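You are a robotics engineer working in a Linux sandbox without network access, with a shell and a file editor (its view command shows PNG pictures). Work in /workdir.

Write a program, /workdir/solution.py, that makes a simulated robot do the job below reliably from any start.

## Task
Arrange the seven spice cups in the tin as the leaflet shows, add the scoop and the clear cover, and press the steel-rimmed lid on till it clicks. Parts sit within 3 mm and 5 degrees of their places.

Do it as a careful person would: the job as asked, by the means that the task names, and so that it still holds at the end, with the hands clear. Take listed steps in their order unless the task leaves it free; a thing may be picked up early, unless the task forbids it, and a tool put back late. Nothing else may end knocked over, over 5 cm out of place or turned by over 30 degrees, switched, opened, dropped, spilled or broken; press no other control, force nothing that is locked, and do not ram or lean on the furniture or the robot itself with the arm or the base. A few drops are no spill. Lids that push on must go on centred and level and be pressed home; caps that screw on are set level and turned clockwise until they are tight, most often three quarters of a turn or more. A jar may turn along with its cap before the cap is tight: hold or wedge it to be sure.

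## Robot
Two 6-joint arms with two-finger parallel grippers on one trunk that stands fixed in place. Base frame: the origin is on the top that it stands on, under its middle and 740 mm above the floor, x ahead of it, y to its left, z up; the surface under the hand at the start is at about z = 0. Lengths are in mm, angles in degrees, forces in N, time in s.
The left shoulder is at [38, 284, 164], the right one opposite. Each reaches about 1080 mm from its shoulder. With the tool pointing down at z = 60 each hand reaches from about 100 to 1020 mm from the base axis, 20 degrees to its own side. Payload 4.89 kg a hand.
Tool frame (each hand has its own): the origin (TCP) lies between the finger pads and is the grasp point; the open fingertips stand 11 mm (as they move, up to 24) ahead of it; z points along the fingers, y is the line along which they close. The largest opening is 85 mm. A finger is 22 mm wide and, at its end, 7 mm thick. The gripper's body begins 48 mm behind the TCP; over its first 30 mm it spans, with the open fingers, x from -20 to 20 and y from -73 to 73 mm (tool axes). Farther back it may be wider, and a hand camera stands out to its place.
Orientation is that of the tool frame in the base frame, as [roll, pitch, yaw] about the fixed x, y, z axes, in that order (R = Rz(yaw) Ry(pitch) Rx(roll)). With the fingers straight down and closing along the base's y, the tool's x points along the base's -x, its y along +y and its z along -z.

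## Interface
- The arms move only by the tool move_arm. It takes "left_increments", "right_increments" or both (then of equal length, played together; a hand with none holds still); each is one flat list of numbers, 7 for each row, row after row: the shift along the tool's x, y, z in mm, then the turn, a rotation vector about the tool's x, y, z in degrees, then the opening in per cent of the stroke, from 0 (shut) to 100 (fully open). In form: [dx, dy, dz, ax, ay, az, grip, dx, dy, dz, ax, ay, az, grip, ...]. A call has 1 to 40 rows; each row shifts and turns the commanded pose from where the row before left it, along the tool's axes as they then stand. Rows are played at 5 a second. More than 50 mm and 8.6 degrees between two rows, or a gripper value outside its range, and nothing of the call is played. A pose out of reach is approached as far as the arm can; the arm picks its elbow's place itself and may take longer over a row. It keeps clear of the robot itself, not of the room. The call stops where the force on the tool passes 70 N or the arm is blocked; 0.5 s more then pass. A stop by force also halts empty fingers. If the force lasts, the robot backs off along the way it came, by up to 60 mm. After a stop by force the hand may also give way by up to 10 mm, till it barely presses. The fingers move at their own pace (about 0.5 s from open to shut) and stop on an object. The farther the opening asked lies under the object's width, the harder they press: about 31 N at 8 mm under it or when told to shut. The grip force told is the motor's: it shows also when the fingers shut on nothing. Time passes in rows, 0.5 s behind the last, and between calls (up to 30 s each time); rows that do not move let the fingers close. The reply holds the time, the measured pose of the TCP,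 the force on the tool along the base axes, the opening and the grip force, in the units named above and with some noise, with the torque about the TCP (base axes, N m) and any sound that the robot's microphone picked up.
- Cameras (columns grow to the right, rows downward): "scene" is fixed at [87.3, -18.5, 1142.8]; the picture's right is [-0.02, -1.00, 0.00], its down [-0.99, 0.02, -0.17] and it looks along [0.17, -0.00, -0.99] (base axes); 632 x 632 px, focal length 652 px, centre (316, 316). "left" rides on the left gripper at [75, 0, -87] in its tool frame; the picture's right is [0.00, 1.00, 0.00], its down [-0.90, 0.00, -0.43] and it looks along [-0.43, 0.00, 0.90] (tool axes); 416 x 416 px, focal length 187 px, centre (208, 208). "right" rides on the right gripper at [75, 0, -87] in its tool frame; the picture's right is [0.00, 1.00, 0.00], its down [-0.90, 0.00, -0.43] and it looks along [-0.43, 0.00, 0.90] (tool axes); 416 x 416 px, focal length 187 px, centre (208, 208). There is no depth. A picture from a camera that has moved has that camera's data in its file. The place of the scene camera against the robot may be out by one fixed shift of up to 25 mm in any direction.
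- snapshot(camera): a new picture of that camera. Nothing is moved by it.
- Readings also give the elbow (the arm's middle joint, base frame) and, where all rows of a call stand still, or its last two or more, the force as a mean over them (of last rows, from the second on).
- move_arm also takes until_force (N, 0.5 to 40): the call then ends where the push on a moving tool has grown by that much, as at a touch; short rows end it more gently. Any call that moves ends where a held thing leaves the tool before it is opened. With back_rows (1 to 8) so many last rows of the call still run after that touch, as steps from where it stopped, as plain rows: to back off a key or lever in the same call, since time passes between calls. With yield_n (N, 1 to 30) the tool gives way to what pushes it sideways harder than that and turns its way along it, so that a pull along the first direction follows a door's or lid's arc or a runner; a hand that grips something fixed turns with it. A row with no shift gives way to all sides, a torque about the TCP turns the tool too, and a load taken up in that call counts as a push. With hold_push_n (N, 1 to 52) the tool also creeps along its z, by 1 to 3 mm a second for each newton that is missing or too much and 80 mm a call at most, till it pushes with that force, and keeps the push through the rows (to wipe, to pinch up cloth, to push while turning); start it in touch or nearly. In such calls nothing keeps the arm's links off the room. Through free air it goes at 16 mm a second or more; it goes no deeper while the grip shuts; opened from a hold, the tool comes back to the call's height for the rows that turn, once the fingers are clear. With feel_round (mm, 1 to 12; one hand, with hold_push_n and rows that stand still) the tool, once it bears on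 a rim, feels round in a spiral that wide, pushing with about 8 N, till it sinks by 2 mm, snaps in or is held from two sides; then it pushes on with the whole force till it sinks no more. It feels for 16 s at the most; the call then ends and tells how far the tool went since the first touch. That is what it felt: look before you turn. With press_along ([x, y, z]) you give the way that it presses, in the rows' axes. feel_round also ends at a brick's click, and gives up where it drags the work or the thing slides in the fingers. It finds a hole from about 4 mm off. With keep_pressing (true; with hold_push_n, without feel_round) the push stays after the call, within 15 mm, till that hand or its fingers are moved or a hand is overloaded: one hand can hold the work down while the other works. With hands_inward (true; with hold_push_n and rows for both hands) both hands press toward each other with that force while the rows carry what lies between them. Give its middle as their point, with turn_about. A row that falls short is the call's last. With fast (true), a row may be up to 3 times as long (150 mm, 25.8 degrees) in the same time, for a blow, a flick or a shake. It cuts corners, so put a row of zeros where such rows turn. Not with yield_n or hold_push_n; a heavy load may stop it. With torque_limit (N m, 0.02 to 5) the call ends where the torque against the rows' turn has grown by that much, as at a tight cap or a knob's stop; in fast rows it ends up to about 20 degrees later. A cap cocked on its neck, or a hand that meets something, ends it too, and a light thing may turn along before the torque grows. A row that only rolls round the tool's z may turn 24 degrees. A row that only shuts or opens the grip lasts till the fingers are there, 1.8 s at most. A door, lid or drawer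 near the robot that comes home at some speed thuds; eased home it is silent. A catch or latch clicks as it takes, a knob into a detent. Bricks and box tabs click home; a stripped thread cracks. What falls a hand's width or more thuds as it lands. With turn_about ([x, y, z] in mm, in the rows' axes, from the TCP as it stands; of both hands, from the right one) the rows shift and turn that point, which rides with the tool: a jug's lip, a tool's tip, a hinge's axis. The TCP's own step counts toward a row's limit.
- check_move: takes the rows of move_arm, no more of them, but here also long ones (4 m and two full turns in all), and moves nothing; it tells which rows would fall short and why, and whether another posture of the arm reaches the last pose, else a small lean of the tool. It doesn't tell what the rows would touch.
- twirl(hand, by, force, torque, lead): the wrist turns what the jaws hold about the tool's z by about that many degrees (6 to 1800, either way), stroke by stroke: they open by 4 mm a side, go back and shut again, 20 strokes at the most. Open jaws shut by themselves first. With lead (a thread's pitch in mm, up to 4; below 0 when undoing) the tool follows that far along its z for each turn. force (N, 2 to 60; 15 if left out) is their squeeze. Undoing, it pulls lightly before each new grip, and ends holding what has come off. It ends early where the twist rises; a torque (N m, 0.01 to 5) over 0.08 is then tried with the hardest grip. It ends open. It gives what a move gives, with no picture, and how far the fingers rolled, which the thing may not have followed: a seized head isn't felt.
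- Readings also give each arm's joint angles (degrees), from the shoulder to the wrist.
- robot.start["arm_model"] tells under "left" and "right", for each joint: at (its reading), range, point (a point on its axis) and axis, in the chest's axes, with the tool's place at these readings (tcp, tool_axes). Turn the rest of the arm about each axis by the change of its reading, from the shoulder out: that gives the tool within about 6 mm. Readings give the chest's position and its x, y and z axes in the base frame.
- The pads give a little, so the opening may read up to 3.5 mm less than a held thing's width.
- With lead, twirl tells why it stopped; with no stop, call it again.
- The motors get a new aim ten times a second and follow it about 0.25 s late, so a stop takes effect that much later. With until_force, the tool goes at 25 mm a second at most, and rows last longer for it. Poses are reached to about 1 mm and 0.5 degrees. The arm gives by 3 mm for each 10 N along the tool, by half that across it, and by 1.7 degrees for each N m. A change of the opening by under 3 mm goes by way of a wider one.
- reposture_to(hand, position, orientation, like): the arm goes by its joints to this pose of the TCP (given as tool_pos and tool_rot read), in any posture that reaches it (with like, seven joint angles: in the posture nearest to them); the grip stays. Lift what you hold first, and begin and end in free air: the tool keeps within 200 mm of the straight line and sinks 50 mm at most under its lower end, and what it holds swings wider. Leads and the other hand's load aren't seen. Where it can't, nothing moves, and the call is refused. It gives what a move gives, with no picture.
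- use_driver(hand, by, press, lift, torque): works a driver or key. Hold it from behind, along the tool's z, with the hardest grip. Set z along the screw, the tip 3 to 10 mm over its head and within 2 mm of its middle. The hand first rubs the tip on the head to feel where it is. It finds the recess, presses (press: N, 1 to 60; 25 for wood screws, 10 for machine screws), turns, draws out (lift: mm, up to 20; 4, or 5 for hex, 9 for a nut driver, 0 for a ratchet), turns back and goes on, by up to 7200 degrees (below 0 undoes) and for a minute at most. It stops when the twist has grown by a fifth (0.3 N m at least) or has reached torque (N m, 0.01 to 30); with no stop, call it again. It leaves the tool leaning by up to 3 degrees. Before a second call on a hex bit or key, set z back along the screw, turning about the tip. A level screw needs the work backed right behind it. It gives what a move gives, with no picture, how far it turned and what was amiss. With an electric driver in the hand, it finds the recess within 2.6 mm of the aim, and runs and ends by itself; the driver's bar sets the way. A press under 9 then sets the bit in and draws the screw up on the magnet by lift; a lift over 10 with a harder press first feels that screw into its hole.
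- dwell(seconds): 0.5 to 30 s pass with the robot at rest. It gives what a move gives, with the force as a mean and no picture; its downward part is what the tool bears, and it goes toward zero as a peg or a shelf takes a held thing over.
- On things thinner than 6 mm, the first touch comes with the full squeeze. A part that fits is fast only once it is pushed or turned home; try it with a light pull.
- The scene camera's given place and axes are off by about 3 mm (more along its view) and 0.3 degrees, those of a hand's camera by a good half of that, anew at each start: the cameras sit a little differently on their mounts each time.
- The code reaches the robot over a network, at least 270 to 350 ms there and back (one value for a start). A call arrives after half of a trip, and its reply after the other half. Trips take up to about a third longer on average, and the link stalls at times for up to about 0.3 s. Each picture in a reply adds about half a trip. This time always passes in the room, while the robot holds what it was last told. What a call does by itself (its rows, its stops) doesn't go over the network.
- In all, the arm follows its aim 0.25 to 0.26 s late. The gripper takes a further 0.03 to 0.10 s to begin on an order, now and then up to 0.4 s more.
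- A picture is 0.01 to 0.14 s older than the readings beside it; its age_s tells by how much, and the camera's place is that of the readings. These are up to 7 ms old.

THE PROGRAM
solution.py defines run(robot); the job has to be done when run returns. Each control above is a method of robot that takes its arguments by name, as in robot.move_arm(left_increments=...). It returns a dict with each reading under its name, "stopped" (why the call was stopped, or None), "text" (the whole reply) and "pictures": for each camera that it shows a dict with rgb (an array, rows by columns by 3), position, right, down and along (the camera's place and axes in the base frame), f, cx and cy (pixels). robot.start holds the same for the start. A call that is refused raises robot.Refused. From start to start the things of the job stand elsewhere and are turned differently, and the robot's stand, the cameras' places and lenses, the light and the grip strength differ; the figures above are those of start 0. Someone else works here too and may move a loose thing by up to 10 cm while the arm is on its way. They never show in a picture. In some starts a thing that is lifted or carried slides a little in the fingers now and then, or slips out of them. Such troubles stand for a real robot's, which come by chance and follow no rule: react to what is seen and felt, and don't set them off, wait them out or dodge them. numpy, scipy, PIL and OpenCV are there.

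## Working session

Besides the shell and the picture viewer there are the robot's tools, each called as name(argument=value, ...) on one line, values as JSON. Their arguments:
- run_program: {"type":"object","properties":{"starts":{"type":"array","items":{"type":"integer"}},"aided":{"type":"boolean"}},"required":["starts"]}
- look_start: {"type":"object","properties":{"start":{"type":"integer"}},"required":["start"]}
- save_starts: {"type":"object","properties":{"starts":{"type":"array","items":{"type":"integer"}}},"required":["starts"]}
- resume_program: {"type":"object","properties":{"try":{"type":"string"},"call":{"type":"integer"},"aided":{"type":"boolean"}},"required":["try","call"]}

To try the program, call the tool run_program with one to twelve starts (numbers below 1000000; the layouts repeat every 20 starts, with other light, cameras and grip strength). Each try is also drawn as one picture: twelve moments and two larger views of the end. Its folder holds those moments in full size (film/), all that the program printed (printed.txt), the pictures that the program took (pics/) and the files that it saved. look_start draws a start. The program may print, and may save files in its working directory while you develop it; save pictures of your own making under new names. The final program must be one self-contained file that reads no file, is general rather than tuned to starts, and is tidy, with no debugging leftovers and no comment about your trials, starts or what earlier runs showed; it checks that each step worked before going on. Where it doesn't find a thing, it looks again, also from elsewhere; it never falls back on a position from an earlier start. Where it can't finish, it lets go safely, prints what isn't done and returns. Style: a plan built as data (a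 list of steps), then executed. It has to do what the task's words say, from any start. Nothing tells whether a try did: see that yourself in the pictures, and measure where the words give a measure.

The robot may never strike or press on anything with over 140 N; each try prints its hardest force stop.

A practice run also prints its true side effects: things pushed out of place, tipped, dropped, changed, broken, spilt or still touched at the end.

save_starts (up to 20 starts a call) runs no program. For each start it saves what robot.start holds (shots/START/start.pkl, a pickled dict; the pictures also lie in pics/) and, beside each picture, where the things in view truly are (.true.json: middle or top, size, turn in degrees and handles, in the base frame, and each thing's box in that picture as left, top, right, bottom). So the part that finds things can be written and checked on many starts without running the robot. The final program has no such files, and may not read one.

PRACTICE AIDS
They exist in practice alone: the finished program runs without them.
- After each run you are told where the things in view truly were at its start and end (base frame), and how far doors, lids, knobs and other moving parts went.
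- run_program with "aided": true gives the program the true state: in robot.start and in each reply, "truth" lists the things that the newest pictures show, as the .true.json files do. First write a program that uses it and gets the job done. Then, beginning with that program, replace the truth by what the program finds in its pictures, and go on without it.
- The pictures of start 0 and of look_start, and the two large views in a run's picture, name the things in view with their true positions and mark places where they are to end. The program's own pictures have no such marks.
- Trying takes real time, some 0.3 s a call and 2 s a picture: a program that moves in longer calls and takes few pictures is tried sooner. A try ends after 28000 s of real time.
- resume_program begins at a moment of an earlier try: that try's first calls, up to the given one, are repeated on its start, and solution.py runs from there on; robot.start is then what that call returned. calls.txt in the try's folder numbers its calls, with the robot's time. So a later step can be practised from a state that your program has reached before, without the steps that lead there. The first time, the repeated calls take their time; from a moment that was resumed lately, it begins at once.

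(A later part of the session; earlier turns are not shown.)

```bash
cd /workdir/dev; cat src/e_job.py
```

```text
# ---------------------------------------------------------------- the job

TABLE_MIDDLE, TABLE_HALF = (330.0, 0.0), (300.0, 520.0)
SURVEY_Z = 260.0
SURVEYS = [     # x, y and yaw of the right hand; the second tour sees everything from elsewhere
    [(450, -330, 0), (470, -330, -150), (480, -80, 160), (480, 130, 180), (460, 330, 180), (380, 330, 50),
     (230, 330, 30), (180, 150, 20), (370, 80, 0), (230, -60, 0), (300, -240, 0)],
    [(400, -420, -90), (400, -200, -90), (400, 20, -90), (400, 230, -90), (400, 330, -100), (200, 300, -90),
     (200, 80, -90), (230, -130, -90)],
]
CALIBRATION = [(-120.0, 150.0), (-30.0, 115.0), (60.0, 150.0), (150.0, 115.0)]    # twist and height over the tin
INSPECTION = [(-135.0, 150.0), (-45.0, 150.0), (45.0, 150.0), (135.0, 150.0)]
STATION_GAPS = (65.0, 25.0)     # of the fingertips over a part, where the hand looks at it on its way down
LOOK_ROUND = 130.0      # a part is sought this far round its last place
CARRY_FOOT = 88.0       # clears the tin even if the load slides in the fingers
STEEPEST = 65.0         # lean of the hand; a fallen part that is raised so far rights itself
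CUP_SPACING = 59.5
NUDGE_REACH = 14.35     # from a cup's middle to the TCP, when the side of the shut fingers meets its wall
FINE, FAIR, ALLOWED = (1.6, 3.0), (2.3, 3.5), (3.0, 5.0)    # mm and degrees off a part's place
TRIES = 14


class Hold(NamedTuple):
    """One way to hold a part."""
    part: str
    grip: Grip
    turn: float
    lean: float

    @property
    def depth(self):
        return self.grip.under + self.grip.past

    @property
    def rise(self):
        """The height of the TCP over the foot of the upright part."""
        return self.pose(Place(np.zeros(3)), 0.0).p[2]

    @property
    def overhang(self):
        """How much of the part the camera has to see behind the TCP."""
        if self.part != "scoop":
            return 12.0
        return self.grip.out + HANDLE_SPAN[0] if self.turn else HANDLE_SPAN[1] - self.grip.out

    def pose(self, place, heading):
        yaw = heading + self.turn
        lean = self.lean - np.degrees(np.arctan2(place.up[:2] @ unit(yaw), place.up[2]))
        pinch = place.above(SHAPES[self.part].height - self.grip.under) + at(self.grip.out * unit(heading), 0.0)
        return Pose(pinch, yaw, max(lean, -STEEPEST)).backed(TIP - self.grip.past)

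    def place(self, pose):
        heading, pinch = pose.yaw - self.turn, pose.backed(self.grip.past - TIP).p
        return Place(pinch - at(self.grip.out * unit(heading), SHAPES[self.part].height - self.grip.under), heading)


class Job:
    def __init__(self, robot):
        self.robot = robot
        self.arms = {side: Arm(robot, side) for side in ("left", "right")}
        self.arm, self.acquainted = self.arms["right"], False
        self.seen, self.lost = {}, set(SHAPES)      # the last place of each part; parts that are not there now
        self.homes = {}                             # where the round parts were first taken from
        self.phase = 0.0                            # the turn of the arrangement in the tin
        self.measured = False                       # the tin and its contents, by this arm and since the last touch
        self.load = None                            # the hold in use and the pose at which it was taken
        self.closed = []                            # cover and lid, once they are on
        self.failed_picks = []
        self.tries, self.corrections = Counter(), Counter()

    # ---- following the plan

    def execute(self):
        """Works at the first step that is not done, until all are or one has used up its tries."""
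        while steps := self.remaining():
            step = steps[0]
            if self.tries[step.part] == TRIES:
                return
            self.tries[step.part] += 1
            try:
                self.perform(step)
            except (Setback, self.robot.Refused) as trouble:
                print(f"{step.part}: {trouble}")
                self.recover()

    def remaining(self):
        return [step for step in PLAN if not self.is_done(step)]

    def is_done(self, step):
        """A part that is hard to correct, or has been corrected already, is given more of the task's tolerance."""
        part = step.part
        if SHAPES[part] in (COVER, LID):
            return part in self.closed
        if self.closed:
            return True
        if part in self.lost or not self.in_tin(part) or self.is_astray(step):
            return False
        hard = part == "scoop" or part == "salt" and self.in_tin("scoop")
        return np.all(self.error(step) <= (FINE, FINE, FAIR, FAIR, ALLOWED)[min(4, self.corrections[part] + 2 * hard)])

    def is_astray(self, step):
        """Whether a part has fallen over, or lies in or on the tin so that it has to be taken away first."""
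        part, shape = step.part, SHAPES[step.part]
        if part in self.lost or part in self.closed:
            return False
        if shape in (COVER, LID):
            return apart(self.seen[part].foot, self.seen["tin"].foot) < TIN.reach + shape.reach - 5.0
        place = self.seen[part]
        misplaced = abs(place.foot[2] - step.floor) > 6.0 or self.error(step)[0] > (45.0 if shape is CUP else 8.0)
        return place.tilt > 0.0 or self.in_tin(part) and misplaced

    def goal(self, step):
        xy = self.seen["tin"].foot[:2] + step.distance * unit(self.phase + step.direction)
        return Place(at(xy, step.floor), self.phase + step.headings[0])

    def error(self, step):
        """How far a part is from its place, in mm and degrees."""
        place, goal = self.seen[step.part], self.goal(step)
        return np.array([apart(place.foot, goal.foot), abs(wrap(place.heading - goal.heading)) * (step.part == "scoop")])

    def in_tin(self, part):
        return part in self.seen and apart(self.seen[part].foot, self.seen["tin"].foot) < TIN.reach

    def perform(self, step):
        """Does the next thing that a step needs."""
        part = step.part
        if not self.acquainted:
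            self.get_acquainted()
        if part in self.lost:
            self.search(part)
        if strays := [other for other in PLAN if self.is_astray(other)]:
            self.set_aside(max(strays, key=lambda other: self.seen[other.part].foot[2]))
        elif "tin" in self.lost:
            self.search("tin")
        elif not self.measured:
            self.inspect()
        elif part in ("salt", "scoop") and self.in_tin("scoop"):
            self.corrections["scoop"] += part == "scoop"
            self.set_aside(next(other for other in PLAN if other.part == "scoop"))
        elif SHAPES[part] is CUP and self.in_tin(part):
            self.nudge(step)
        else:
            self.bring(step)

    def bring(self, step):
        """Takes a part to its place in the tin and checks it there."""
        part = step.part
        choice = self.choose(part, [step.grip], self.goal(step), self.phase + np.array(step.headings), measure=True)
        if choice is None and part == "scoop":
            return self.set_aside(step)
        if choice is None:
            raise Setback("neither hand can bring it to the tin")
        hold, pick_heading, set_heading = choice
        self.pick(hold, pick_heading)
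        target = hold.pose(self.clear_of_cups(step), set_heading)
        self.carry(hold, target)
        self.seat(hold, self.last_look(hold, target))
        clicked = any(self.arm.press(force) for force in step.presses)
        self.let_go()
        if step.presses and not clicked:
            raise Setback("no click was heard")
        if SHAPES[part] in (COVER, LID):
            self.closed.append(part)
        else:
            self.inspect()

    def set_aside(self, step):
        """Stands a part upright outside the tin, where one of about its size stood."""
        part, tilted = step.part, self.seen[step.part].tilt > 0.0
        if part == "scoop":
            grips = [BOWL, BOWL_FOOT] if tilted else [BOWL_TOP, HANDLE_TOP] if self.in_tin(part) else [BOWL]
        else:
            grips = [BODY] if tilted and SHAPES[part] is CUP else [step.grip]

        def cost(foot):
            return (min(self.cost_over(arm, foot) for arm in self.arms.values())
                    + 10.0 * max(0.0, SHAPES[part].reach + 45.0 + 40.0 * tilted - self.room(part, foot)))

        spots = [foot for name, foot in self.homes.items() if abs(SHAPES[name].reach - SHAPES[part].reach) < 10.0
                 and apart(foot, self.seen["tin"].foot) > TIN.reach]
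        if not spots:
            raise Setback(f"there is no free spot for the {part}")
        goal = Place(min(spots, key=cost))
        choice = self.choose(part, grips, goal, (0.0,) if part == "scoop" and not tilted else ANY_WAY, measure=False)
        if choice is None:
            raise Setback(f"neither hand can take the {part}")
        hold, pick_heading, set_heading = choice
        self.pick(hold, pick_heading)
        self.carry(hold, hold.pose(goal, set_heading))
        self.arm.feel([hold.pose(goal, set_heading).shifted(z=z) for z in (30.0, -8.0)])
        self.let_go()
        if tilted:
            self.lost.add(part)

    def recover(self):
        """Puts back what the hand holds and takes the hand up."""
        self.measured = False
        for go_back in (True, False):
            try:
                if self.load:
                    self.put_back(go_back)
                self.arm.rise(TRAVEL_Z)
                return
            except Setback as trouble:
                print(f"while letting go: {trouble}")

    def put_back(self, go_back):
        hold, origin = self.load
        if go_back and self.holds(hold):
            self.carry(hold, origin)
        if self.holds(hold):
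            self.arm.feel([self.arm.pose._replace(p=at(self.arm.aim, hold.rise - 6.0))])
        self.lost.add(hold.part)
        self.let_go()

    # ---- choosing the arm and the hold

    def use(self, arm):
        for other in self.arms.values():
            if other is not arm:
                other.park()
        self.measured &= arm is self.arm
        self.arm = arm
        arm.unpark()

    def cost_over(self, arm, foot):
        return arm.strain(Pose(foot, arm.relaxed_yaw(foot))) + 40.0 * (arm is not self.arm)

    def room(self, part, xy):
        """The distance from a point to the nearest other part; inside the tin or a cup, to its wall."""
        gaps = {name: apart(xy, place.foot) - SHAPES[name].reach for name, place in self.seen.items() if name != part}
        return min(abs(gap) if SHAPES[name] in (TIN, CUP) else gap for name, gap in gaps.items())

    def cost_of(self, arm, hold, pose):
        """The arm's strain at a pose, and the lack of room for its fingers and, when it leans, for its body."""
        fingers = [pose.p + pose.rot @ (x, side * (hold.grip.opening + 15.0), 0.0) for x in (-11.0, 11.0) for side in (-0.5, 0.5)]
        body = [pose.backed(distance).p for distance in (70.0, 140.0) if abs(pose.lean) > 35.0]
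        return arm.strain(pose) + 6.0 * (max(0.0, 35.0 - min(self.room(hold.part, p) for p in fingers))
                                         + sum(max(0.0, 70.0 - self.room(hold.part, p)) for p in body))

    def options(self, arm, part, grips, goal, set_headings):
        """All ways for an arm to move a part, as (cost, hold, heading to take it at, heading to set it at), best first."""
        place, options = self.seen[part], []
        headings = [place.heading] if part == "scoop" and not place.tilt else bearing(place.up) + np.arange(0.0, 360.0, 10.0)
        for hold in (Hold(part, grip, turn, lean) for grip in grips for turn in grip.turns for lean in grip.leans):
            set_cost, set_heading = min((self.cost_of(arm, hold, hold.pose(goal, heading)), heading) for heading in set_headings)
            for heading in headings:
                pose = hold.pose(place, heading)
                failures = sum(failed == hold and abs(wrap(yaw - pose.yaw)) < 25.0 for failed, yaw in self.failed_picks)
                if failures < 3 and abs(pose.lean) < 40.0:
                    cost = (set_cost + self.cost_of(arm, hold, pose) + 12.0 * abs(pose.lean) + 100.0 * failures
                            + 1500.0 * abs(pose.rot[:, 1] @ place.up) + 40.0 * (arm is not self.arm))
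                    options.append((cost, hold, heading, set_heading))
        return sorted((option for option in options if option[0] < 3000.0), key=lambda option: option[0])

    def choose(self, part, grips, goal, set_headings, measure):
        """Readies the arm best placed to move a part, and gives the best way that it can do, if any."""
        ranked = [(options, arm) for arm in self.arms.values()
                  if (options := self.options(arm, part, grips, goal, set_headings))]
        for options, arm in sorted(ranked, key=lambda entry: entry[0][0][0]):
            self.use(arm)
            if measure and not self.measured:
                self.inspect()
            for _, hold, pick_heading, set_heading in options[:40]:
                grasp = hold.pose(self.seen[part], pick_heading)
                poses = self.station(hold, grasp, STATION_GAPS[0]), grasp, hold.pose(goal, set_heading)
                if all(arm.can_follow(arm.route(pose.shifted(z=-3.0))) for pose in poses):
                    return hold, pick_heading, set_heading
        return None

    # ---- finding and measuring

    def tour(self, stations):
        self.use(self.arms["right"])
        return self.views_from([Pose(at((x, y), SURVEY_Z), yaw) for x, y, yaw in stations])

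    def views_from(self, poses):
        views, self.arm.opening = [], 0.0
        for pose in poses:
            if self.arm.can_follow(self.arm.route(pose)):
                self.arm.follow(self.arm.route(pose))
                views.append(self.arm.look())
        return views

    def note(self, found):
        """Takes sightings in; what lies in the tin moves with it."""
        if "tin" in found and "tin" in self.seen:
            shift = at(found["tin"].foot - self.seen["tin"].foot, 0.0)
            for part in [part for part in self.seen if self.in_tin(part)]:
                self.seen[part] = self.seen[part]._replace(foot=self.seen[part].foot + shift)
        self.seen.update(found)
        self.lost -= set(found)

    def get_acquainted(self):
        """Looks over the table, finds the tin, calibrates the camera on it and then finds the rest."""
        views = []
        for stations in SURVEYS:
            views += self.tour(stations)
            self.note(recognise(["tin"], views, TABLE_MIDDLE, TABLE_HALF))
            if "tin" not in self.lost:
                break
        else:
            raise Setback("the tin was not found")
        self.calibrate()
        for view in views:
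            view.remount(self.arm.mount)
        for parts in (list(SPICES), ["scoop"], ["cover"], ["lid"]):
            self.note(recognise(parts, views, TABLE_MIDDLE, TABLE_HALF))
        self.acquainted = True

    def cups_besides(self, part):
        return [self.seen[spice].foot for spice in SPICES if part not in (spice, "tin") and spice not in self.lost]

    def spot(self, part, views, half=LOOK_ROUND):
        """Seeks a part round its last place; tells how far from there it is, which is endless if it is not seen."""
        foot = self.seen[part].foot
        near_tin = apart(foot, self.seen["tin"].foot) < TIN.reach + 30.0
        self.lost.add(part)
        found = recognise([part], views, foot, half, (GROUND, *SHAPES[part].perches * near_tin), self.cups_besides(part))
        self.note(found)
        return apart(foot, found[part].foot) if found else np.inf

    def shows_tin_unmoved(self, view):
        place, share = fit_rims([view], TIN, self.seen["tin"])
        return share > 0.45 and apart(place.foot, self.seen["tin"].foot) < (4.0 if self.arm.calibrated else 8.0)

    def search(self, part):
        """Looks for a part from high over its last place, then over the whole table."""
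        if part in self.seen:
            foot = self.seen[part].foot
            self.use(min(self.arms.values(), key=lambda arm: self.cost_over(arm, foot)))
            over = np.minimum(foot[:2], (BACK - 30.0, np.inf))
            if views := self.views_from([self.arm.pose_over(over, 230.0, twist) for twist in (-100.0, 0.0, 100.0)]):
                self.spot(part, views, 180.0)
                if part != "tin" and (part in self.lost or not stands_level(views, SHAPES[part], self.seen[part])):
                    self.seek_askew(part, views, foot)
        views = []
        for stations in reversed(SURVEYS):
            if part in self.lost:
                views += self.tour(stations)
                self.note(recognise([part], views, TABLE_MIDDLE, TABLE_HALF, taken=self.cups_besides(part)))
        if part in self.lost:
            raise Setback(f"the {part} was not found")

    def seek_askew(self, part, views, last):
        """Looks at a part that may have fallen over from all sides, first round its last place, then round the best guess."""
        shape, place = SHAPES[part], Place(last)
        for half in (170.0, 30.0):
            poses = [self.arm.pose_over(place.foot, 175.0, twist) for twist, _ in INSPECTION]
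            poses = [pose.shifted(-60.0 * unit(pose.yaw)) for pose in poses]
            views = views + self.views_from([pose._replace(lean=25.0) for pose in poses if self.arm.strain(pose) < 200.0])
            place, score = recognise_askew(shape, views, place.foot, half, self.cups_besides(part), self.seen["tin"].foot)
        if score < 0.35 or place.foot[0] > BACK + 70.0:
            self.seen[part] = Place(last)
            self.lost.add(part)
        elif not shape.bottom:
            self.note({part: fit_rims(views, shape, place, askew=True)[0]})
        else:
            self.note({part: place})
            if place.tilt < 15.0 and self.spot(part, views, 15.0) == np.inf:
                self.note({part: place})

    def circle_tin(self, stations):
        """Views of the tin from stations round it, begun anew if it is moved meanwhile."""
        arm = self.arm
        arm.opening = 0.0
        for _ in range(4):
            poses = [arm.pose_over(self.seen["tin"].foot, z, twist) for twist, z in stations]
            views = []
            for pose in poses if wrap(arm.pose.yaw - arm.relaxed_yaw(arm.aim)) < 0.0 else poses[::-1]:
                arm.travel(pose)
                views.append(arm.look())
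                if not self.shows_tin_unmoved(views[-1]) and self.spot("tin", views[-1:]) > 14.0:
                    break
            else:
                return views
            if "tin" in self.lost:
                break
        raise Setback("the tin is not where it was")

    def calibrate(self):
        mount, share = fit_mount(self.circle_tin(CALIBRATION), self.seen["tin"])
        if share < 0.3:
            raise Setback(f"the {self.arm.side} camera's views of the tin do not agree")
        self.arm.mount, self.arm.calibrated = mount, True

    def inspect(self):
        """Measures the tin and, while it is open, the parts in it."""
        if not self.arm.calibrated:
            self.calibrate()
        views = self.circle_tin(INSPECTION)
        place, share = fit_rims(views, TIN, self.seen["tin"])
        if share < 0.3:
            raise Setback("the views of the tin do not agree")
        tin = at(place.foot, 0.0)
        self.note({"tin": Place(tin)})
        for group, floors in ((SPICES, (4.0,)), (["scoop"], SCOOP.perches)):
            parts = [part for part in group if self.in_tin(part)]
            if parts and not self.closed:
                self.lost.update(parts)
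                self.note(recognise(parts, views, tin, 70.0, floors))
        turns = [wrap(bearing(self.seen[step.part].foot - tin) - step.direction - self.phase) for step in PLAN
                 if SHAPES[step.part] is CUP and step.distance and self.in_tin(step.part) and step.part not in self.lost]
        if turns and abs(np.median(turns)) > 2.2 / np.sqrt(len(turns)):
            self.phase += np.median(turns)
        self.measured = True

    # ---- handling

    def holds(self, hold):
        return abs(self.arm.width - hold.grip.width) < 2.5

    def station(self, hold, grasp, gap):
        """A pose over a grasp from which the fingers do not hide the part."""
        stand_off = max(0.0, hold.overhang + 20.0 - 0.6 * gap)
        pose = grasp.shifted(stand_off * unit(grasp.yaw), hold.depth + gap)
        over_wall = abs(apart(pose.p, self.seen["tin"].foot) - TIN.reach) < 45.0
        return pose.at_least(TIN.height + TIP + 8.0) if over_wall else pose

    def approach(self, hold, heading):
        """Goes down toward a part and, if it stands level, measures it on the way; gives the pose to grip it at."""
        arm, part = self.arm, hold.part

        def grasp():
            place = self.seen[part]
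            return hold.pose(place, place.heading if part == "scoop" and not place.tilt else heading)

        arm.travel(self.station(hold, grasp(), STATION_GAPS[0]))
        if self.seen[part].tilt > 0.0:
            return grasp()
        views = [arm.look()]
        if self.measured and self.in_tin(part) and self.shows_tin_unmoved(views[0]):
            return grasp()
        if self.spot(part, views) > 15.0:
            raise Setback("it is not where it was")
        lower = self.station(hold, grasp(), STATION_GAPS[1])
        if arm.can_follow([lower]):
            if arm.feel([lower], step=5.0):
                raise Setback("something is in the hand's way")
            views.append(arm.look())
            if self.spot(part, views[1:]) > 4.0:
                raise Setback("it is not where it was")
            self.note({part: fit_rims(views, SHAPES[part], self.seen[part])[0]})
        return grasp()

    def pick(self, hold, heading):
        arm, part = self.arm, hold.part
        opening = arm.opening = min(hold.grip.opening, hold.grip.release + 3.0) if self.in_tin(part) else hold.grip.opening
        self.failed_picks.append((hold, heading + hold.turn))
        grasp = self.approach(hold, heading)
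        ready = grasp.backed(hold.depth + 4.0)
        if arm.feel([ready.at_least(arm.aim[2]), ready, grasp]) and arm.pos[2] > grasp.p[2] + 0.3 * hold.depth:
            self.lost.add(part)
            raise Setback("the fingers met something on the way down")
        arm.grip(0.0)
        if not self.holds(hold):
            arm.grip(opening)
            self.lost.add(part)
            raise Setback("the fingers did not close on it")
        self.failed_picks.pop()
        self.load = hold, grasp
        if part != "scoop":
            self.homes.setdefault(part, self.seen[part].foot)

    def carry(self, hold, target):
        """Takes the load to over a target, round other parts where that is not much farther."""
        arm, height, reach = self.arm, CARRY_FOOT + hold.rise, SHAPES[hold.part].reach
        arm.rise(height + reach * abs(np.sin(np.radians(arm.pose.lean - hold.lean))))
        arc = arm.swing(arm.pose, target.at_least(height), 12)
        aside = unit(bearing(target.p - arm.aim) + 90.0) * np.sin(np.radians(np.r_[0:181:15, 180]))[:, None]

        def cost(poses):
            feet = [hold.place(pose).foot for pose in (arm.pose, *poses)]
            return sum(apart(a, b) * (1.0 + 4.0 * (self.room(hold.part, b) < reach + 10.0)
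                                      + 0.5 * max(0.0, b[0] + reach - BACK)) for a, b in zip(feet, feet[1:]))

        ways = [[pose.shifted(bulge * side) for pose, side in zip(arc, aside)] for bulge in range(-120, 121, 30)]
        way = next((way for way in sorted(ways, key=cost) if arm.can_follow(way)), None)
        if way is None:
            raise Setback("there is no way to carry it")
        arm.follow(way)
        if not self.holds(hold):
            raise Setback("it is no longer in the fingers")

    def clear_of_cups(self, step):
        """A step's place, shifted a little away from the walls of cups that crowd it."""
        foot = self.goal(step).foot
        if step.part == "scoop":
            foot = foot + at(0.5 * (self.seen["salt"].foot - self.seen["tin"].foot)[:2], 0.0)
        if SHAPES[step.part] is CUP:
            others = [self.seen[spice].foot for spice in SPICES if spice != step.part and self.in_tin(spice)]
            for _ in range(2):
                foot = foot + sum(at(0.5 * max(0.0, CUP_SPACING - apart(foot, other)) * unit(bearing(foot - other)), 0.0)
                                  for other in others)
        return Place(foot)

    def last_look(self, hold, target):
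        """Checks over the tin that it has not moved or, where the load hides it, how the load sits in the fingers."""
        view, shape = self.arm.look(), SHAPES[hold.part]
        if shape in (CUP, SCOOP):
            if not self.shows_tin_unmoved(view):
                raise Setback("the tin is not where it was")
            return target
        expected = hold.place(self.arm.pose._replace(p=self.arm.pos)).foot
        place, share = max((fit_rims([view], shape, Place(expected - slide * UP)) for slide in (0.0, 4.0, 8.0)),
                           key=lambda fit: fit[1])
        if share < 0.3:
            raise Setback("it does not sit level in the fingers")
        return target._replace(p=target.p + expected - place.foot)

    def seat(self, hold, target):
        """Lowers the load till it touches; if it is caught on an edge, tries a little to each side."""
        lowest, highest = hold.grip.seating
        for offset in (np.zeros(2), *(1.8 * unit(np.array([0.0, 180.0, 90.0, 270.0])))):
            pose = target.shifted(offset)
            stops = [pose.shifted(z=z) for z in (52.0, 32.0, 16.0, lowest + 10.0, lowest) if pose.p[2] + z < self.arm.aim[2] - 2.0]
            if not self.arm.feel([pose.at_least(self.arm.aim[2] - 1.0), *stops], force=3.0, step=2.5) and lowest < 0.0:
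                raise Setback("it met nothing where it should stand")
            if self.arm.pos[2] < pose.p[2] + highest:
                return
            self.arm.follow([self.arm.pose.shifted(z=8.0)], 4.0)
        raise Setback("it is caught above its place")

    def let_go(self):
        """Eases the squeeze before opening, so that the fingers do not spring apart."""
        hold, _ = self.load
        self.arm.grip(max(0.0, self.arm.width - 2.7))
        self.arm.grip(hold.grip.release)
        self.seen[hold.part], self.load, self.measured = hold.place(self.arm.pose), None, False
        self.arm.rise(TRAVEL_Z)

    def nudge(self, step):
        """Pushes a cup to its place from inside, with the fingers shut."""
        arm, cup, goal = self.arm, self.seen[step.part].foot, self.goal(step).foot
        way, z = bearing(goal - cup), step.floor + CUP.height + TIP - 10.0
        start = min((Pose(at(cup, z), yaw) for yaw in (way, way + 180.0)), key=arm.strain)
        end = start._replace(p=at(goal[:2] + NUDGE_REACH * unit(way), z))
        self.corrections[step.part] += 1
        arm.opening = 0.0
        arm.travel(start.at_least(TIN.height + TIP + 15.0))
        if arm.feel([start.shifted(z=20.0), start]):
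            raise Setback("the fingers met something on the way down")
        arm.feel([end.shifted(-6.0 * unit(way)), end], force=3.0, step=1.5)
        arm.follow([arm.pose.shifted(-10.0 * unit(way))], 4.0)
        arm.rise(TRAVEL_Z)
        self.seen[step.part] = Place(goal)
        self.inspect()


def run(robot):
    job = Job(robot)
    job.execute()
    try:
        job.arm.rise(SURVEY_Z)
    except Setback as trouble:
        print(f"while taking the hand away: {trouble}")
    left = [step.part for step in job.remaining()]
    print("Not done: " + ", ".join(left) if left else "The tin is filled and its lid has clicked home.")
```

```bash
cd /workdir/dev; cat x_scoop.py; cat tail.py; for s in 26 29 32 33 36 42; do echo == $s; grep -E "RES|SETBACK|VARIANT|cannot" ../runs/034_start$s/log.txt | cut -c1-170; done
```

```text
# ======== test: the scoop in and out of the salt cup
PLAN[:]=[PLAN[0],PLAN[7]]
VAR=[('A',[HANDLE]),('B',[HANDLE._replace(past=3.5,seating=(4.,9.))]),('C',[HANDLE._replace(out=24.5,under=1.,past=0.,seating=(.5,7.),turns=(180.,),leans=(-30.,)),HANDLE._replace(out=24.5,under=1.,past=0.,seating=(.5,7.),turns=(0.,),leans=(30.,))])]
_ch=Job.choose
def choose(job,part,grips,goal,set_headings,measure):
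    return _ch(job,part,_S['v'][1] if part=='scoop' and measure else grips,goal,set_headings,measure)
Job.choose=choose
def station(self, hold, grasp, gap):
    stand_off = max(0.0, hold.overhang + 20.0 - gap*np.tan(np.radians(31+grasp.lean)))
    pose = grasp.shifted(stand_off * unit(grasp.yaw), hold.depth + gap+abs(grasp.lean)/6)
    over_wall = abs(apart(pose.p, self.seen["tin"].foot) - TIN.reach) < 45.0
    return pose.at_least(TIN.height + TIP + 8.0) if over_wall else pose
Job.station=station
def _run(robot):
    job=Job(robot)
    for k in range(9):
        _S['v']=VAR[k%3]
        for _ in range(8):
            try:
                if job.acquainted and job.in_tin('scoop') and 'scoop' not in job.lost: job.set_aside(PLAN[1])
                elif not job.is_done(PLAN[0]): job.corrections.clear(); job.perform(PLAN[0])
                else:
                    job.perform(PLAN[1])
                    if job.in_tin('scoop') and job.measured: break
            except Setback as e: print(' -',e); job.recover()
def _before(job,step):
    if step.part=='scoop' and job.measured: _S['salt']=job.seen['salt'].foot-job.seen['tin'].foot
def _after(job,r,step):
    if step.part=='scoop' and job.in_tin('scoop') and job.measured:
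        _log('RES',_S['v'][0],job.arm.side[0],*(job.seen['salt'].foot-job.seen['tin'].foot-_S['salt'])[:2].round(1),*(job.seen['scoop'].foot-job.goal(step).foot-.5*_S['salt'])[:2].round(1),job.error(step)[1])
_wrap(Job,'bring',_after,_before)
_print=print
def print(*a,**k):
    if k or a[0]==' -': _print(*a,**k)


# ======== development tail
import pickle as _pk, sys as _sys, time as _time
np.set_printoptions(suppress=True,precision=1,linewidth=200)
_LOG=open('log.txt','w'); _S=dict(n=0,truth={},t0=_time.process_time())
_TN={'tin':'round spice tin','scoop':'spice scoop','cover':'clear inner cover','lid':'steel-rimmed lid',**{s:s+' cup' for s in SPICES}}
def _log(*a): print(*a,file=_LOG,flush=True)
def _true(part):
    t=_S['truth'].get(_TN[part])
    if not t: return None
    c=np.r_[t['centre'][:2],t['foot_top_z'][0]]
    if part=='scoop': c[:2]-=12*unit(t['yaw'])
    return c
def _wrap(cls,name,after=None,before=None):
    f=getattr(cls,name)
    def g(self,*a,**k):
        if before: before(self,*a,**k)
        r=f(self,*a,**k)
        if after: after(self,r,*a,**k)
        return r
    setattr(cls,name,g)
def _moved(arm,ok,rows,**opt):
    r=arm.reply; ex=[f'{k}={r[k]}' for k in r if k not in arm.robot.start and 'joints allow' not in k and 'stop' not in k and 'mean' not in k]
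    _log('  m',r['clock'],arm.side[0],len(rows),{k:v for k,v in opt.items() if k!='press_along'} or '',arm.pos,round(bearing(arm.rot[:,1])-90,1),'w',arm.width,'F',r[arm.side+'_ft_force'],(r['stopped'] or '')[:130].replace('the force on the tool changed by as much as was asked; the commanded pose now lies on the row','TOUCH'),*ex)
_wrap(Arm,'play',_moved)
def _look(arm):
    r=arm.robot.snapshot(camera=arm.side); pic=r['pictures'][arm.side]; p=dict(pic); f=_sys._getframe(1); tag=[]
    while f:
        if f.f_code.co_name not in('g','run','execute','perform','_run') and f.f_globals is globals(): tag.append(f.f_code.co_name)
        f=f.f_back
    p.update(tag=' '.join(tag[:2]+[_S.get('part','')]),side=arm.side,pos=arm.pos,rot=arm.rot,width=arm.width,mount=arm.mount,clock=arm.reply['clock'],truth={t['name']:t for t in r.get('truth',[])})
    for n,t in p['truth'].items():
        o=_S['truth'].get(n)
        if o and 'cloth' not in n and (np.abs(np.subtract(o['centre'],t['centre'])).max()>1.5 or abs(o.get('tilt',0)-t.get('tilt',0))>1): _log('    T',n,t['centre'],t.get('yaw'),t.get('tilt'))
    _S['truth'].update(p['truth']); p['rgb']=cv2.imencode('.png',p['rgb'])[1].tobytes()
    with open(f"pics{_S['n']//80}.pk",'ab') as fh: _pk.dump(p,fh)
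    _log('  pic',_S['n'],p['tag']); _S['n']+=1
    return View(pic,arm.width,arm.mount)
Arm.look=_look
_wrap(Arm,'can_follow',lambda arm,ok,poses: ok or _log('  cannot',arm.side,poses[-1]))
def _noted(job,r,found):
    for k,v in found.items():
        t=_true(k); _log('    see',k,v.foot,v.heading if k=='scoop' else f'tilt {v.tilt:.0f} {bearing(v.up):.0f}' if v.tilt else '','' if t is None else f'err {v.foot-t}')
_wrap(Job,'note',_noted)
def _perf(job,step): _S['part']=step.part; _log('STEP',step.part,job.tries[step.part])
_wrap(Job,'perform',before=_perf)
_wrap(Job,'set_aside',before=lambda job,step: (print('aside',step.part),_log('ASIDE',step.part,job.seen[step.part])))
_wrap(Job,'choose',lambda job,r,*a,**k: _log('  choice',job.arm.side,r and np.array([r[0].grip.out,r[0].turn,r[0].lean,r[1],r[2]])))
_wrap(Job,'calibrate',lambda job,r: _log('  mount',job.arm.side,job.arm.mount.round(2).tolist()))
_wrap(Job,'last_look',lambda job,r,hold,target: _log('  target',r.p,'shift',r.p-target.p))
_wrap(Job,'seat',lambda job,r,hold,target: _log('  seated',hold.part,job.arm.pos-target.p))
_wrap(Job,'nudge',before=lambda job,step: (print('nudge',step.part,job.error(step)[0].round(1)),_log('NUDGE',step.part)))
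_wrap(Job,'recover',before=lambda job: _log('SETBACK',_sys.exc_info()[1]))
def _insp(job,r):
    _log('  ERR',round(job.phase,1),*[f"{s.part[:4]} {(job.seen[s.part].foot-job.goal(s).foot)}"+(f' {job.error(s)[1]}' if s.part=='scoop' else '')+('LOST' if s.part in job.lost else '') for s in PLAN[:8] if job.in_tin(s.part)])
_wrap(Job,'inspect',_insp)
_fit=fit_rims
def fit_rims(views,shape,foot,askew=False):
    r=_fit(views,shape,foot,askew)
    if r[1]<.3 and not askew: _log('    low share',shape.reach,round(r[1],2),len(views))
    return r
_rec=recognise; _mis=spice_misfits; _circ=EdgeMap.circles
def recognise(parts,views,centre,half,floors=(GROUND,),taken=()):
    _S['c']=[]; r=_rec(parts,views,centre,half,floors,taken); out=[]
    for k in parts:
        if k not in r: out.append(f'{k} MISSING'); continue
        s=max([s for s,xy in _S['c'] if apart(xy,r[k].foot)<6]+[0]); o=f'{k[:4]} {s:.2f}'
        if k in SPICES:
            m=_mis(views,r[k]); i=list(SPICES).index(k); o+=f' {m[i]:.1f}/{np.delete(m,i).min():.1f}'
        if k=='scoop': o+=f" h{EdgeMap(views,r[k].foot,45,r[k].foot[2]+15.3,.7).handle(r[k].foot)[0]:.2f}"
        out.append(o)
    rest=max([s for s,xy in _S['c'] if all(apart(xy,v.foot)>=6 for v in r.values())]+[0])
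    _log('    rec',len(views),' | '.join(out),f'rest {rest:.2f}'); return r
def _c(self,shape,count): r=_circ(self,shape,count); _S.setdefault('c',[]).extend(r); return r
EdgeMap.circles=_c
_ask=recognise_askew
def recognise_askew(shape,views,centre,half,taken,tin):
    t0=_time.process_time(); p,s=_ask(shape,views,centre,half,taken,tin)
    near=min((t for t in _S['truth'].values()),key=lambda t:np.linalg.norm(p.above(shape.height/2)-t['centre']))
    _log('    askew',len(views),half,f'score {s:.2f} tilt {p.tilt:.0f} {bearing(p.up):.0f}',p.foot,'|',near['name'],p.above(shape.height/2)-near['centre'],near.get('tilt'),f'{_time.process_time()-t0:.0f}s'); return p,s
_run=run
def run(robot):
    try: _run(robot)
    finally: _log('END cpu',_time.process_time()-_S['t0'])
== 26
RES A r 1.2 -0.7 1.2 -0.8 1.5
RES B r 0.1 -0.1 0.0 -2.1 0.0
SETBACK the fingers did not close on it
RES A r 1.0 -0.2 1.4 -2.9 0.5
SETBACK the fingers met something on the way down
SETBACK it is not where it was
SETBACK it is not where it was
RES C r 0.0 -0.1 0.2 0.2 0.5
RES A r 1.6 -0.1 0.9 -1.5 1.5
SETBACK the fingers did not close on it
RES C r -0.0 -0.0 0.4 -0.6 0.0
== 29
RES A r 0.7 -0.6 1.6 -0.9 0.0
RES B r -0.0 -0.0 0.6 0.1 0.5
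SETBACK it is not where it was
RES C r 0.0 -0.0 1.0 1.3 1.0
RES A r 0.0 -0.0 0.7 0.6 0.0
RES B r -0.0 -0.0 -0.2 -0.2 1.0
RES C r -0.0 0.0 0.5 0.8 0.5
RES A r -0.0 -0.1 1.4 -0.2 0.5
SETBACK the fingers did not close on it
RES B r 3.9 0.0 4.2 1.3 0.0
RES C r 0.0 -0.1 0.6 1.2 0.0
== 32
SETBACK stopped in row 1 (right hand): the held thing left the tool
  cannot right Pose(p=array([409.2, 329.8, 175. ]), yaw=np.float64(-81.830771373287), lean=25.0)
  cannot right Pose(p=array([424.7, 317.5, 175. ]), yaw=np.float64(-83.23211954398678), lean=25.0)
RES A r -3.2 -0.0 -3.0 -2.4 0.0
SETBACK the fingers did not close on it
RES B r 1.2 -1.5 0.9 -3.6 1.5
SETBACK the fingers met something on the way down
RES A r 0.7 -0.1 0.8 -1.6 0.5
SETBACK the fingers did not close on it
SETBACK it is not where it was
RES C r -0.0 -0.0 0.1 -2.2 0.0
RES A r 0.5 -0.2 1.4 -2.0 0.5
RES B r -0.1 -2.1 0.4 -3.2 1.0
SETBACK the fingers did not close on it
SETBACK the fingers met something on the way down
== 33
RES A r -0.6 0.0 -1.4 -1.3 0.5
RES B r -0.1 -0.0 0.5 -0.8 0.0
SETBACK it is not where it was
RES C r 0.0 -0.1 -1.2 -0.6 0.5
RES A r 0.0 -0.0 -1.1 0.1 1.0
RES B r 3.6 -0.4 2.7 -1.2 0.0
SETBACK the fingers met something on the way down
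SETBACK the fingers met something on the way down
RES C r -0.0 0.1 -0.5 -1.3 0.5
RES A r 4.1 0.1 2.3 0.5 0.0
RES B r -0.7 -1.7 -1.7 -1.6 1.0
RES C r 0.0 -0.0 -1.3 -0.3 1.0
== 36
  cannot right Pose(p=array([ 59.5, 282.6,  30.3]), yaw=np.float64(105.0), lean=np.float64(0.0))
  cannot right Pose(p=array([ 63.6, 267.2, 101.1]), yaw=np.float64(285.0), lean=np.float64(0.0))
  cannot left Pose(p=array([ 59.5, 282.6, 101.1]), yaw=np.float64(105.0), lean=np.float64(0.0))
  cannot left Pose(p=array([ 63.6, 267.2, 101.1]), yaw=np.float64(285.0), lean=np.float64(0.0))
  cannot right Pose(p=array([ 54.7, 298.2,  65.4]), yaw=np.float64(105.0), lean=np.float64(0.0))
RES A r -0.0 -0.1 0.1 -0.1 0.5
RES B r -0.0 -0.1 -0.8 -1.7 0.5
SETBACK the fingers met something on the way down
SETBACK it is not where it was
SETBACK it is not where it was
RES A r -0.7 -0.2 -1.3 -1.8 0.5
RES B r 0.3 -1.5 -0.2 -2.3 0.5
SETBACK the fingers did not close on it
SETBACK the fingers met something on the way down
SETBACK the fingers met something on the way down
SETBACK the fingers met something on the way down
SETBACK the fingers met something on the way down
SETBACK the fingers met something on the way down
SETBACK the fingers met something on the way down
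SETBACK the fingers met something on the way down
SETBACK the fingers met something on the way down
SETBACK the fingers met something on the way down
SETBACK the fingers met something on the way down
SETBACK the fingers met something on the way down
SETBACK neither hand can take the scoop
SETBACK neither hand can take the scoop
SETBACK neither hand can take the scoop
SETBACK neither hand can take the scoop
SETBACK neither hand can take the scoop
SETBACK neither hand can take the scoop
SETBACK neither hand can take the scoop
SETBACK neither hand can take the scoop
SETBACK neither hand can take the scoop
SETBACK neither hand can take the scoop
SETBACK neither hand can take the scoop
SETBACK neither hand can take the scoop
SETBACK neither hand can take the scoop
SETBACK neither hand can take the scoop
SETBACK neither hand can take the scoop
SETBACK neither hand can take the scoop
SETBACK neither hand can take the scoop
SETBACK neither hand can take the scoop
SETBACK neither hand can take the scoop
SETBACK neither hand can take the scoop
== 42
SETBACK the left hand did not get where it was sent
RES A l 0.2 -0.2 0.3 -1.0 0.0
RES B l -0.8 -0.8 -1.3 -0.5 0.5
RES C r -0.0 0.1 -0.2 -2.2 1.0
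SETBACK the fingers did not close on it
RES B r 0.2 -2.4 0.1 -1.7 3.0
RES C r -0.0 0.1 0.3 -3.1 0.5
SETBACK the fingers did not close on it
RES B r -1.7 -0.1 -0.9 -0.7 0.5
SETBACK the fingers met something on the way down
```

```bash
cd /workdir/dev; cat src/c_vision.py
```

```text
# ---------------------------------------------------------------- seeing

SPOKES = 120


class View:
    """One picture of a hand camera, with the fingers masked out."""

    def __init__(self, picture, opening, mount):
        self.picture = picture
        self.rgb = picture["rgb"].astype(np.float32) / 255.0
        self.lab = cv2.cvtColor(self.rgb, cv2.COLOR_RGB2Lab)
        self.f, self.centre = picture["f"], np.array([picture["cx"], picture["cy"]]) - 0.5
        rows, cols = np.indices(self.rgb.shape[:2])
        across, down = np.abs(cols - self.centre[0]) / self.f, (rows - self.centre[1]) / self.f
        fingers = (down > 0.055) & (across < 0.067 + 0.0046 * opening + 0.35 * down)
        links = (down > 0.285) & (across < -0.12 + 0.0064 * opening + 1.5 * down)
        self.clear = np.pad(~(fingers | links)[2:-2, 2:-2], 2).astype(np.float32)
        self.remount(mount)

    def remount(self, mount):
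        """Corrects the camera's given place by a shift and a turn in its own axes."""
        axes = np.array([self.picture[name] for name in ("right", "down", "along")])
        self.origin = self.picture["position"] + mount[:3] @ axes
        self.axes = Rotation.from_rotvec(mount[3:], degrees=True).as_matrix() @ axes

    def pixels(self, points):
        local = (points - self.origin) @ self.axes.T
        return local[..., :2] / np.maximum(local[..., 2:], 1.0) * self.f + self.centre

    def sample(self, image, points):
        where = np.clip(self.pixels(points), -9.0, 9999.0).astype(np.float32)
        return cv2.remap(image, where, None, cv2.INTER_LINEAR)

    def shows(self, points):
        return self.sample(self.clear, points) > 0.99

    def edge_field(self, blur):
        """The directions of the picture's edges as doubled angles (cosine, sine), and where it is clear."""
        gy, gx = np.gradient(self.lab, axis=(0, 1))
        xx, yy, xy = (cv2.GaussianBlur(g.sum(axis=2), (0, 0), 0.7) for g in (gx * gx, gy * gy, gx * gy))
        edges = np.dstack([xx - yy, 2.0 * xy]) * (self.clear / (xx + yy + 9.0))[..., None]
        return np.dstack([cv2.GaussianBlur(edges, (0, 0), blur), self.clear])

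    def trace(self, place, rim, span):
        """Pixels on a rim, sought within span of where it is expected, and their weights."""
        radii = rim.radius + np.arange(-span - 2.0, span + 2.1, 0.2)
        points = polar_grid(place, rim.height, radii, SPOKES)
        lab, rgb = (ndimage.gaussian_filter1d(self.sample(image, points), 0.7, axis=1, mode="wrap")
                    for image in (self.lab, self.rgb))
        points, response = points[10:-10], rim.cue(lab, rgb)[10:-10]
        best, strength = response.argmax(axis=0), response.max(axis=0)
        good = self.shows(points).all(axis=0) & (best > 0) & (best < len(response) - 1) & (strength > 0)
        if not good.any():
            return np.zeros((0, 2)), np.zeros(0)
        weights = np.minimum(1.0, strength[good] / np.median(strength[good]))
        return self.pixels(points[best, np.arange(SPOKES)][good]), weights

    def misses(self, pixels, place, rim):
        """How far outside the rim the rays of these pixels pass."""
        rays = np.column_stack([(pixels - self.centre) / self.f, np.ones(len(pixels))]) @ self.axes
        to_middle = place.above(rim.height) - self.origin
        return np.linalg.norm(rays * (to_middle @ place.up / (rays @ place.up))[:, None] - to_middle, axis=1) - rim.radius


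def polar_grid(place, height, radii, spokes):
    """Points on circles round a part's axis."""
    across = normed(np.cross([0.0, 1.0, 0.0], place.up))
    directions = unit(np.arange(spokes) * 360.0 / spokes) @ np.array([across, np.cross(place.up, across)])
    return place.above(height) + np.asarray(radii)[:, None, None] * directions


class EdgeMap:
    """The directions of the edges that some views show on one level plane, as doubled complex angles."""

    def __init__(self, views, centre, half, z, pitch):
        half = np.broadcast_to(half, 2)
        x, y = np.meshgrid(*(centre[k] + np.arange(-half[k], half[k], pitch) for k in (0, 1)), indexing="ij")
        self.points, self.pitch = np.dstack([x, y, np.full_like(x, z)]), pitch
        self.edges, self.weight = np.zeros(x.shape, complex), np.zeros(x.shape)
        for view in views:
            gx, gy = np.gradient(view.sample(view.lab, self.points), axis=(0, 1))
            xx, yy, xy = (cv2.GaussianBlur(g.sum(axis=2), (0, 0), 0.8) for g in (gx * gx, gy * gy, gx * gy))
            rays = self.points - view.origin
            weight = view.shows(self.points) * (rays[..., 2] / np.linalg.norm(rays, axis=2)) ** 4
            self.edges += weight * (xx - yy + 2j * xy) / (xx + yy + (1.7 * pitch) ** 2)
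            self.weight += weight

    def circles(self, shape, count):
        """The places where the rims of a shape match best, as (score, xy)."""
        normals = np.exp(2j * np.pi * np.arange(720) / 720)
        size = int(shape.rims[0].radius / self.pitch) + 2
        kernel, share = np.zeros((2 * size + 1,) * 2, complex), np.zeros((2 * size + 1,) * 2)
        for rim in shape.rims:
            cells = tuple(np.round(part * rim.radius / self.pitch).astype(int) + size for part in (normals.real, normals.imag))
            np.add.at(kernel, cells, np.conj(normals ** 2))
            np.add.at(share, cells, 1.0)
        scores = fftconvolve(self.edges, kernel, "same").real / (fftconvolve(self.weight, share, "same") + 0.15 * share.sum())
        found = []
        for _ in range(count):
            best = np.unravel_index(scores.argmax(), scores.shape)
            found.append((scores[best], self.points[best][:2]))
            scores[np.linalg.norm(self.points - self.points[best], axis=2) < shape.rims[0].radius] = -1.0
        return found

    def handle(self, bowl):
        """How well a scoop's handle matches at this bowl, and its direction."""
        angles = np.arange(0.0, 360.0, 0.5)
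        along, across = unit(angles)[:, None], unit(angles + 90.0)[:, None]
        scores = []
        for side in (-0.5, 0.5):
            edge = bowl[:2] + np.linspace(*HANDLE_SPAN, 30)[:, None] * along + side * HANDLE_WIDTH * across
            cells = np.moveaxis(edge - self.points[0, 0, :2], 2, 0) / self.pitch
            edges, weight = (ndimage.map_coordinates(m, cells, order=1).mean(axis=1) for m in (self.edges, self.weight))
            scores.append(-(edges * np.exp(-2j * np.radians(angles))).real / (weight + 0.15))
        scores = ndimage.gaussian_filter1d(np.mean(scores, axis=0) + np.min(scores, axis=0), 3.0, mode="wrap") / 2.0
        return scores.max(), angles[scores.argmax()]


def fit_rims(views, shape, start, askew=False):
    """Refines a part's place, if askew also its tilt and from farther off; tells what share of its rims fits."""
    def moved(shift):
        return Place(start.foot + shift[:3], start.heading, normed(start.up + at(shift[3:], 0.0)) if askew else start.up)

    def misses(shift):
        place = moved(shift)
        rims = [weights * view.misses(pixels, place, rim) for view, rim, pixels, weights in traces]
        return np.concatenate(rims + [shift * [0.005, 0.005, 0.02 if askew else 0.2, 0.5, 0.5]])

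    radius, shift = shape.rims[0].radius, np.zeros(5)
    for span in [*np.sqrt(radius) * np.array([1.5, 1.0, 0.7, 0.5])] * askew + [min(3.0, radius / 5.0), 2.0, 1.5]:
        traces = [(view, rim, *view.trace(moved(shift), rim, span)) for view in views for rim in shape.rims]
        solution = least_squares(misses, shift, loss="cauchy", f_scale=max(0.4, span / 7.0))
        shift = solution.x
    place = moved(shift)
    if shape is SCOOP:
        place = place._replace(heading=EdgeMap(views, place.foot, 40.0, place.above(shape.height)[2], 0.35).handle(place.foot)[1])
    return place, np.sum(np.abs(solution.fun[:-5]) < 0.6) / (SPOKES * len(traces))


def stands_level(views, shape, place):
    place, share = fit_rims(views, shape, place, askew=True)
    return share > 0.56 and np.radians(place.tilt) * shape.rims[0].radius < 2.3


def fit_mount(views, tin):
    """The camera's place on its hand, from views of the tin from all sides; also the least share of rim that fits."""
    rim, guess = TIN.rims[0], np.concatenate([np.zeros(6), tin.foot[:2]])

    def misses(guess):
        for view in views:
            view.remount(guess[:6])
        return [weights * view.misses(pixels, Place(at(guess[6:], 0.0)), rim) for view, (pixels, weights) in zip(views, traces)]

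    for view in views:
        view.remount(guess[:6])
    for span in (8.0, 5.0, 3.0, 2.0):
        traces = [view.trace(Place(at(guess[6:], 0.0)), rim, span) for view in views]
        guess = least_squares(lambda g: np.concatenate(misses(g) + [0.5 * g[:3], 4.0 * g[3:6]]), guess,
                              loss="cauchy", f_scale=0.5).x
        shares = [np.sum(np.abs(miss) < 0.6) / SPOKES for miss in misses(guess)]
    return guess[:6], min(shares)


def spice_misfits(views, place):
    """How unlike each spice, in spreads, the filling of a cup looks from the view most nearly over it."""
    points = polar_grid(place, CUP.height - 6.0, np.arange(2.0, 17.0, 2.0), 24)
    views = [view for view in views if view.shows(points).mean() > 0.5]
    if not views:
        return np.full(len(SPICES), 99.0)
    view = max(views, key=lambda view: normed(view.origin - place.foot) @ place.up)
    light, a, b = np.median(view.sample(view.lab, points)[view.shows(points)], axis=0) + [16.0, 0.0, 0.0]
    offsets = [np.log(light), a / light, b / light] - np.array(list(SPICES.values()))
    return np.linalg.norm(offsets / SPICE_SPREAD, axis=2).min(axis=1)


def recognise(parts, views, centre, half, floors=(GROUND,), taken=()):
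    """The places of some parts of one shape that stand level within half of a centre, where no cup has taken the spot."""
    shape, candidates = SHAPES[parts[0]], []
    for floor in floors:
        z = floor + shape.rims[0].height
        edges = EdgeMap(views, centre, np.add(half, shape.reach), z, max(0.7, (views[0].origin[2] - z) / 250.0))
        for score, xy in edges.circles(shape, {CUP: 14, SCOOP: 30}.get(shape, 1)):
            heading = 0.0
            if shape is SCOOP:
                handle, heading = edges.handle(xy)
                score = 0.6 * score + 0.4 * handle
            if score >= shape.match and all(apart(xy, foot) > CUP.reach or abs(floor - foot[2]) > 12.0 for foot in taken):
                candidates.append((score, Place(at(xy, floor), heading)))
    merits = np.zeros((len(parts), len(candidates)))
    for k, (score, place) in enumerate(candidates):
        merits[:, k] = score
        if shape is CUP:
            misfits = dict(zip(SPICES, spice_misfits(views, place)))
            limit = min([6.0] + [misfits[spice] + 2.0 for spice in SPICES if spice not in parts])
            merits[:, k] = [(score - 0.05 * misfits[part]) * (misfits[part] < limit) for part in parts]
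    return {parts[row]: fit_rims(views, shape, candidates[k][1])[0]
            for row, k in zip(*linear_sum_assignment(merits, maximize=True)) if merits[row, k] > 0.0}


def outline(shape, away, over, count):
    """A part's outline in pieces, for eyes at (away, 0, over) in its axes: middles, runs, and which are in sight."""
    cos, sin = unit((np.arange(count) + 0.5) * 360.0 / count).T
    radius, facing = shape.rims[0].radius, cos * away > shape.rims[0].radius
    circles = [(rim.radius, rim.height, facing | (over > rim.height)) for rim in shape.rims]
    pieces = []
    if shape.bottom:
        share = (shape.height - shape.bottom) / np.maximum(over - shape.bottom, 1e-3)
        at_mouth = np.hypot((1.0 - share) * radius * cos + share * away, (1.0 - share) * radius * sin)
        circles += [(radius + 0.8, 0.0, facing | (over < 0.0)), (0.94 * radius, shape.bottom, (share < 1.0) & (at_mouth < radius))]
        for side in (-radius - 0.8, radius + 0.8):
            pieces.append(line((0.1 * radius, side, 0.0), (0.1 * radius, side, shape.height), away > radius, count // 4))
    for r, z, seen in circles:
        pieces.append((np.column_stack([r * cos, r * sin, np.full(count, z)]),
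                       np.column_stack([-sin, cos, np.zeros(count)]) * 2.0 * np.pi * r / count, seen.T))
    return pieces


def line(start, end, seen, count):
    points = np.linspace(start, end, 2 * count + 1)
    return points[1::2], np.diff(points[::2], axis=0), np.repeat(seen, count, axis=1).T


def outline_scores(views, fields, shape, feet, frames, count):
    """How well a part's outline matches the edges in some views, for many feet and frames (axes in columns)."""
    total, weight = 0.0, 1.9 * shape.rims[0].radius * len(views)
    for view, field in zip(views, fields):
        foot, own = ((feet - view.origin) @ view.axes.T).astype(np.float32), (view.axes @ frames).astype(np.float32)
        up = own[..., 2]
        over = -np.sum(foot * up, axis=1, keepdims=True)
        away = np.linalg.norm(foot + over * up, axis=1, keepdims=True)
        toward = -(foot + over * up) / away
        groups = [(np.dstack([toward, np.cross(up, toward), up]), outline(shape, away, over, count))]
        if shape is SCOOP:
            groups.append((own, [line(*[(end, side * HANDLE_WIDTH, shape.height - 1.0) for end in HANDLE_SPAN],
                                      away > 0.0, count // 3) for side in (-0.5, 0.5)]))
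        for axes, pieces in groups:
            middles, runs, seen = (np.concatenate(part, dtype=np.float32).T for part in zip(*pieces))
            (x, y, z), (dx, dy, dz) = np.moveaxis(foot[..., None] + axes @ middles, 1, 0), np.moveaxis(axes @ runs, 1, 0)
            x, y = x / z, y / z
            dx, dy = dx - x * dz, dy - y * dz
            edges = cv2.remap(field, (np.dstack([x, y]) * view.f + view.centre).astype(np.float32), None, cv2.INTER_LINEAR)
            length = np.hypot(dx, dy) + 1e-3
            total += np.sum(seen * (edges[..., 0] * (dy * dy - dx * dx) - edges[..., 1] * 2.0 * dx * dy) / length, axis=1)
            weight += np.sum(seen * edges[..., 2] * length, axis=1)
    return total / weight


def recognise_askew(shape, views, centre, half, taken, tin):
    """The place and tilt at which a part's outline matches best, and that match: random guesses, bred round the best."""
    random, radius = np.random.default_rng(len(views)), shape.rims[0].radius
    pivot = shape.height / 2.0 if shape.bottom else shape.rims[0].height
    count = int(200_000 + 30.0 * half ** 2 * (3.0 if shape is SCOOP else 1.0))
    middles = at(centre, 0.0) + random.uniform((-half, -half, 0.0), (half, half, 55.0 if shape is SCOOP else 100.0), (count, 3))
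    angles = random.uniform((0.0, -0.1 if shape.bottom else 0.8, 0.0), (2.0 * np.pi, 1.0, 2.0 * np.pi), (count, 3))
    angles[:, 1] = np.arccos(angles[:, 1])
    frames = Rotation.from_euler("ZYZ", angles).as_matrix()
    for stage, spread in enumerate(min(1.0, radius / 18.0) * np.array([3.0, 2.4, 1.8, 1.2, 0.7, 0.4, 0.25])):
        turn = spread / np.clip(radius, 20.0, 70.0)
        if stage:
            jitter = random.normal(size=(10 * len(middles), 6)) * (np.arange(10 * len(middles)) % 10 > 0)[:, None]
            middles = np.repeat(middles, 10, axis=0) + jitter[:, :3] * spread * [1.0, 1.0, 1.5]
            frames = Rotation.from_rotvec(jitter[:, 3:] * turn).as_matrix() @ np.repeat(frames, 10, axis=0)
        ups = frames[..., 2]
        lowest = middles[:, 2] - pivot * np.abs(ups[:, 2]) - radius * np.hypot(ups[:, 0], ups[:, 1])
        borne = np.linalg.norm((middles - tin)[:, :2], axis=1) < TIN.reach + radius
        free = (lowest > -4.0) & (lowest < np.where(borne, TIN.height + 4.0, 17.0))
        for foot in taken:
            free &= np.linalg.norm(middles - foot - CUP.height / 2.0 * UP, axis=1) > min(38.0, 1.4 * radius)
        middles, frames, ups = middles[free], frames[free], ups[free]
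        fields = [view.edge_field(0.8 * spread) for view in views]
        pieces = (12 if stage < 2 else 24) * (1 if shape.bottom else 2)
        scores = np.concatenate([outline_scores(views, fields, shape, (middles[k:k + 4000] - pivot * ups[k:k + 4000]),
                                                frames[k:k + 4000], pieces) for k in range(0, len(middles), 4000)])
        order = np.argsort(-scores)[:50_000]
        cells = np.round(np.column_stack([middles[order] / spread, ups[order] / turn]) / 2.5)
        order = order[np.sort(np.unique(cells, axis=0, return_index=True)[1])[:int(6000 * 0.55 ** stage)]]
        middles, frames, scores = middles[order], frames[order], scores[order]
    return Place(middles[0] - pivot * frames[0, :, 2], bearing(frames[0, :, 0]), frames[0, :, 2]), scores[0]
```

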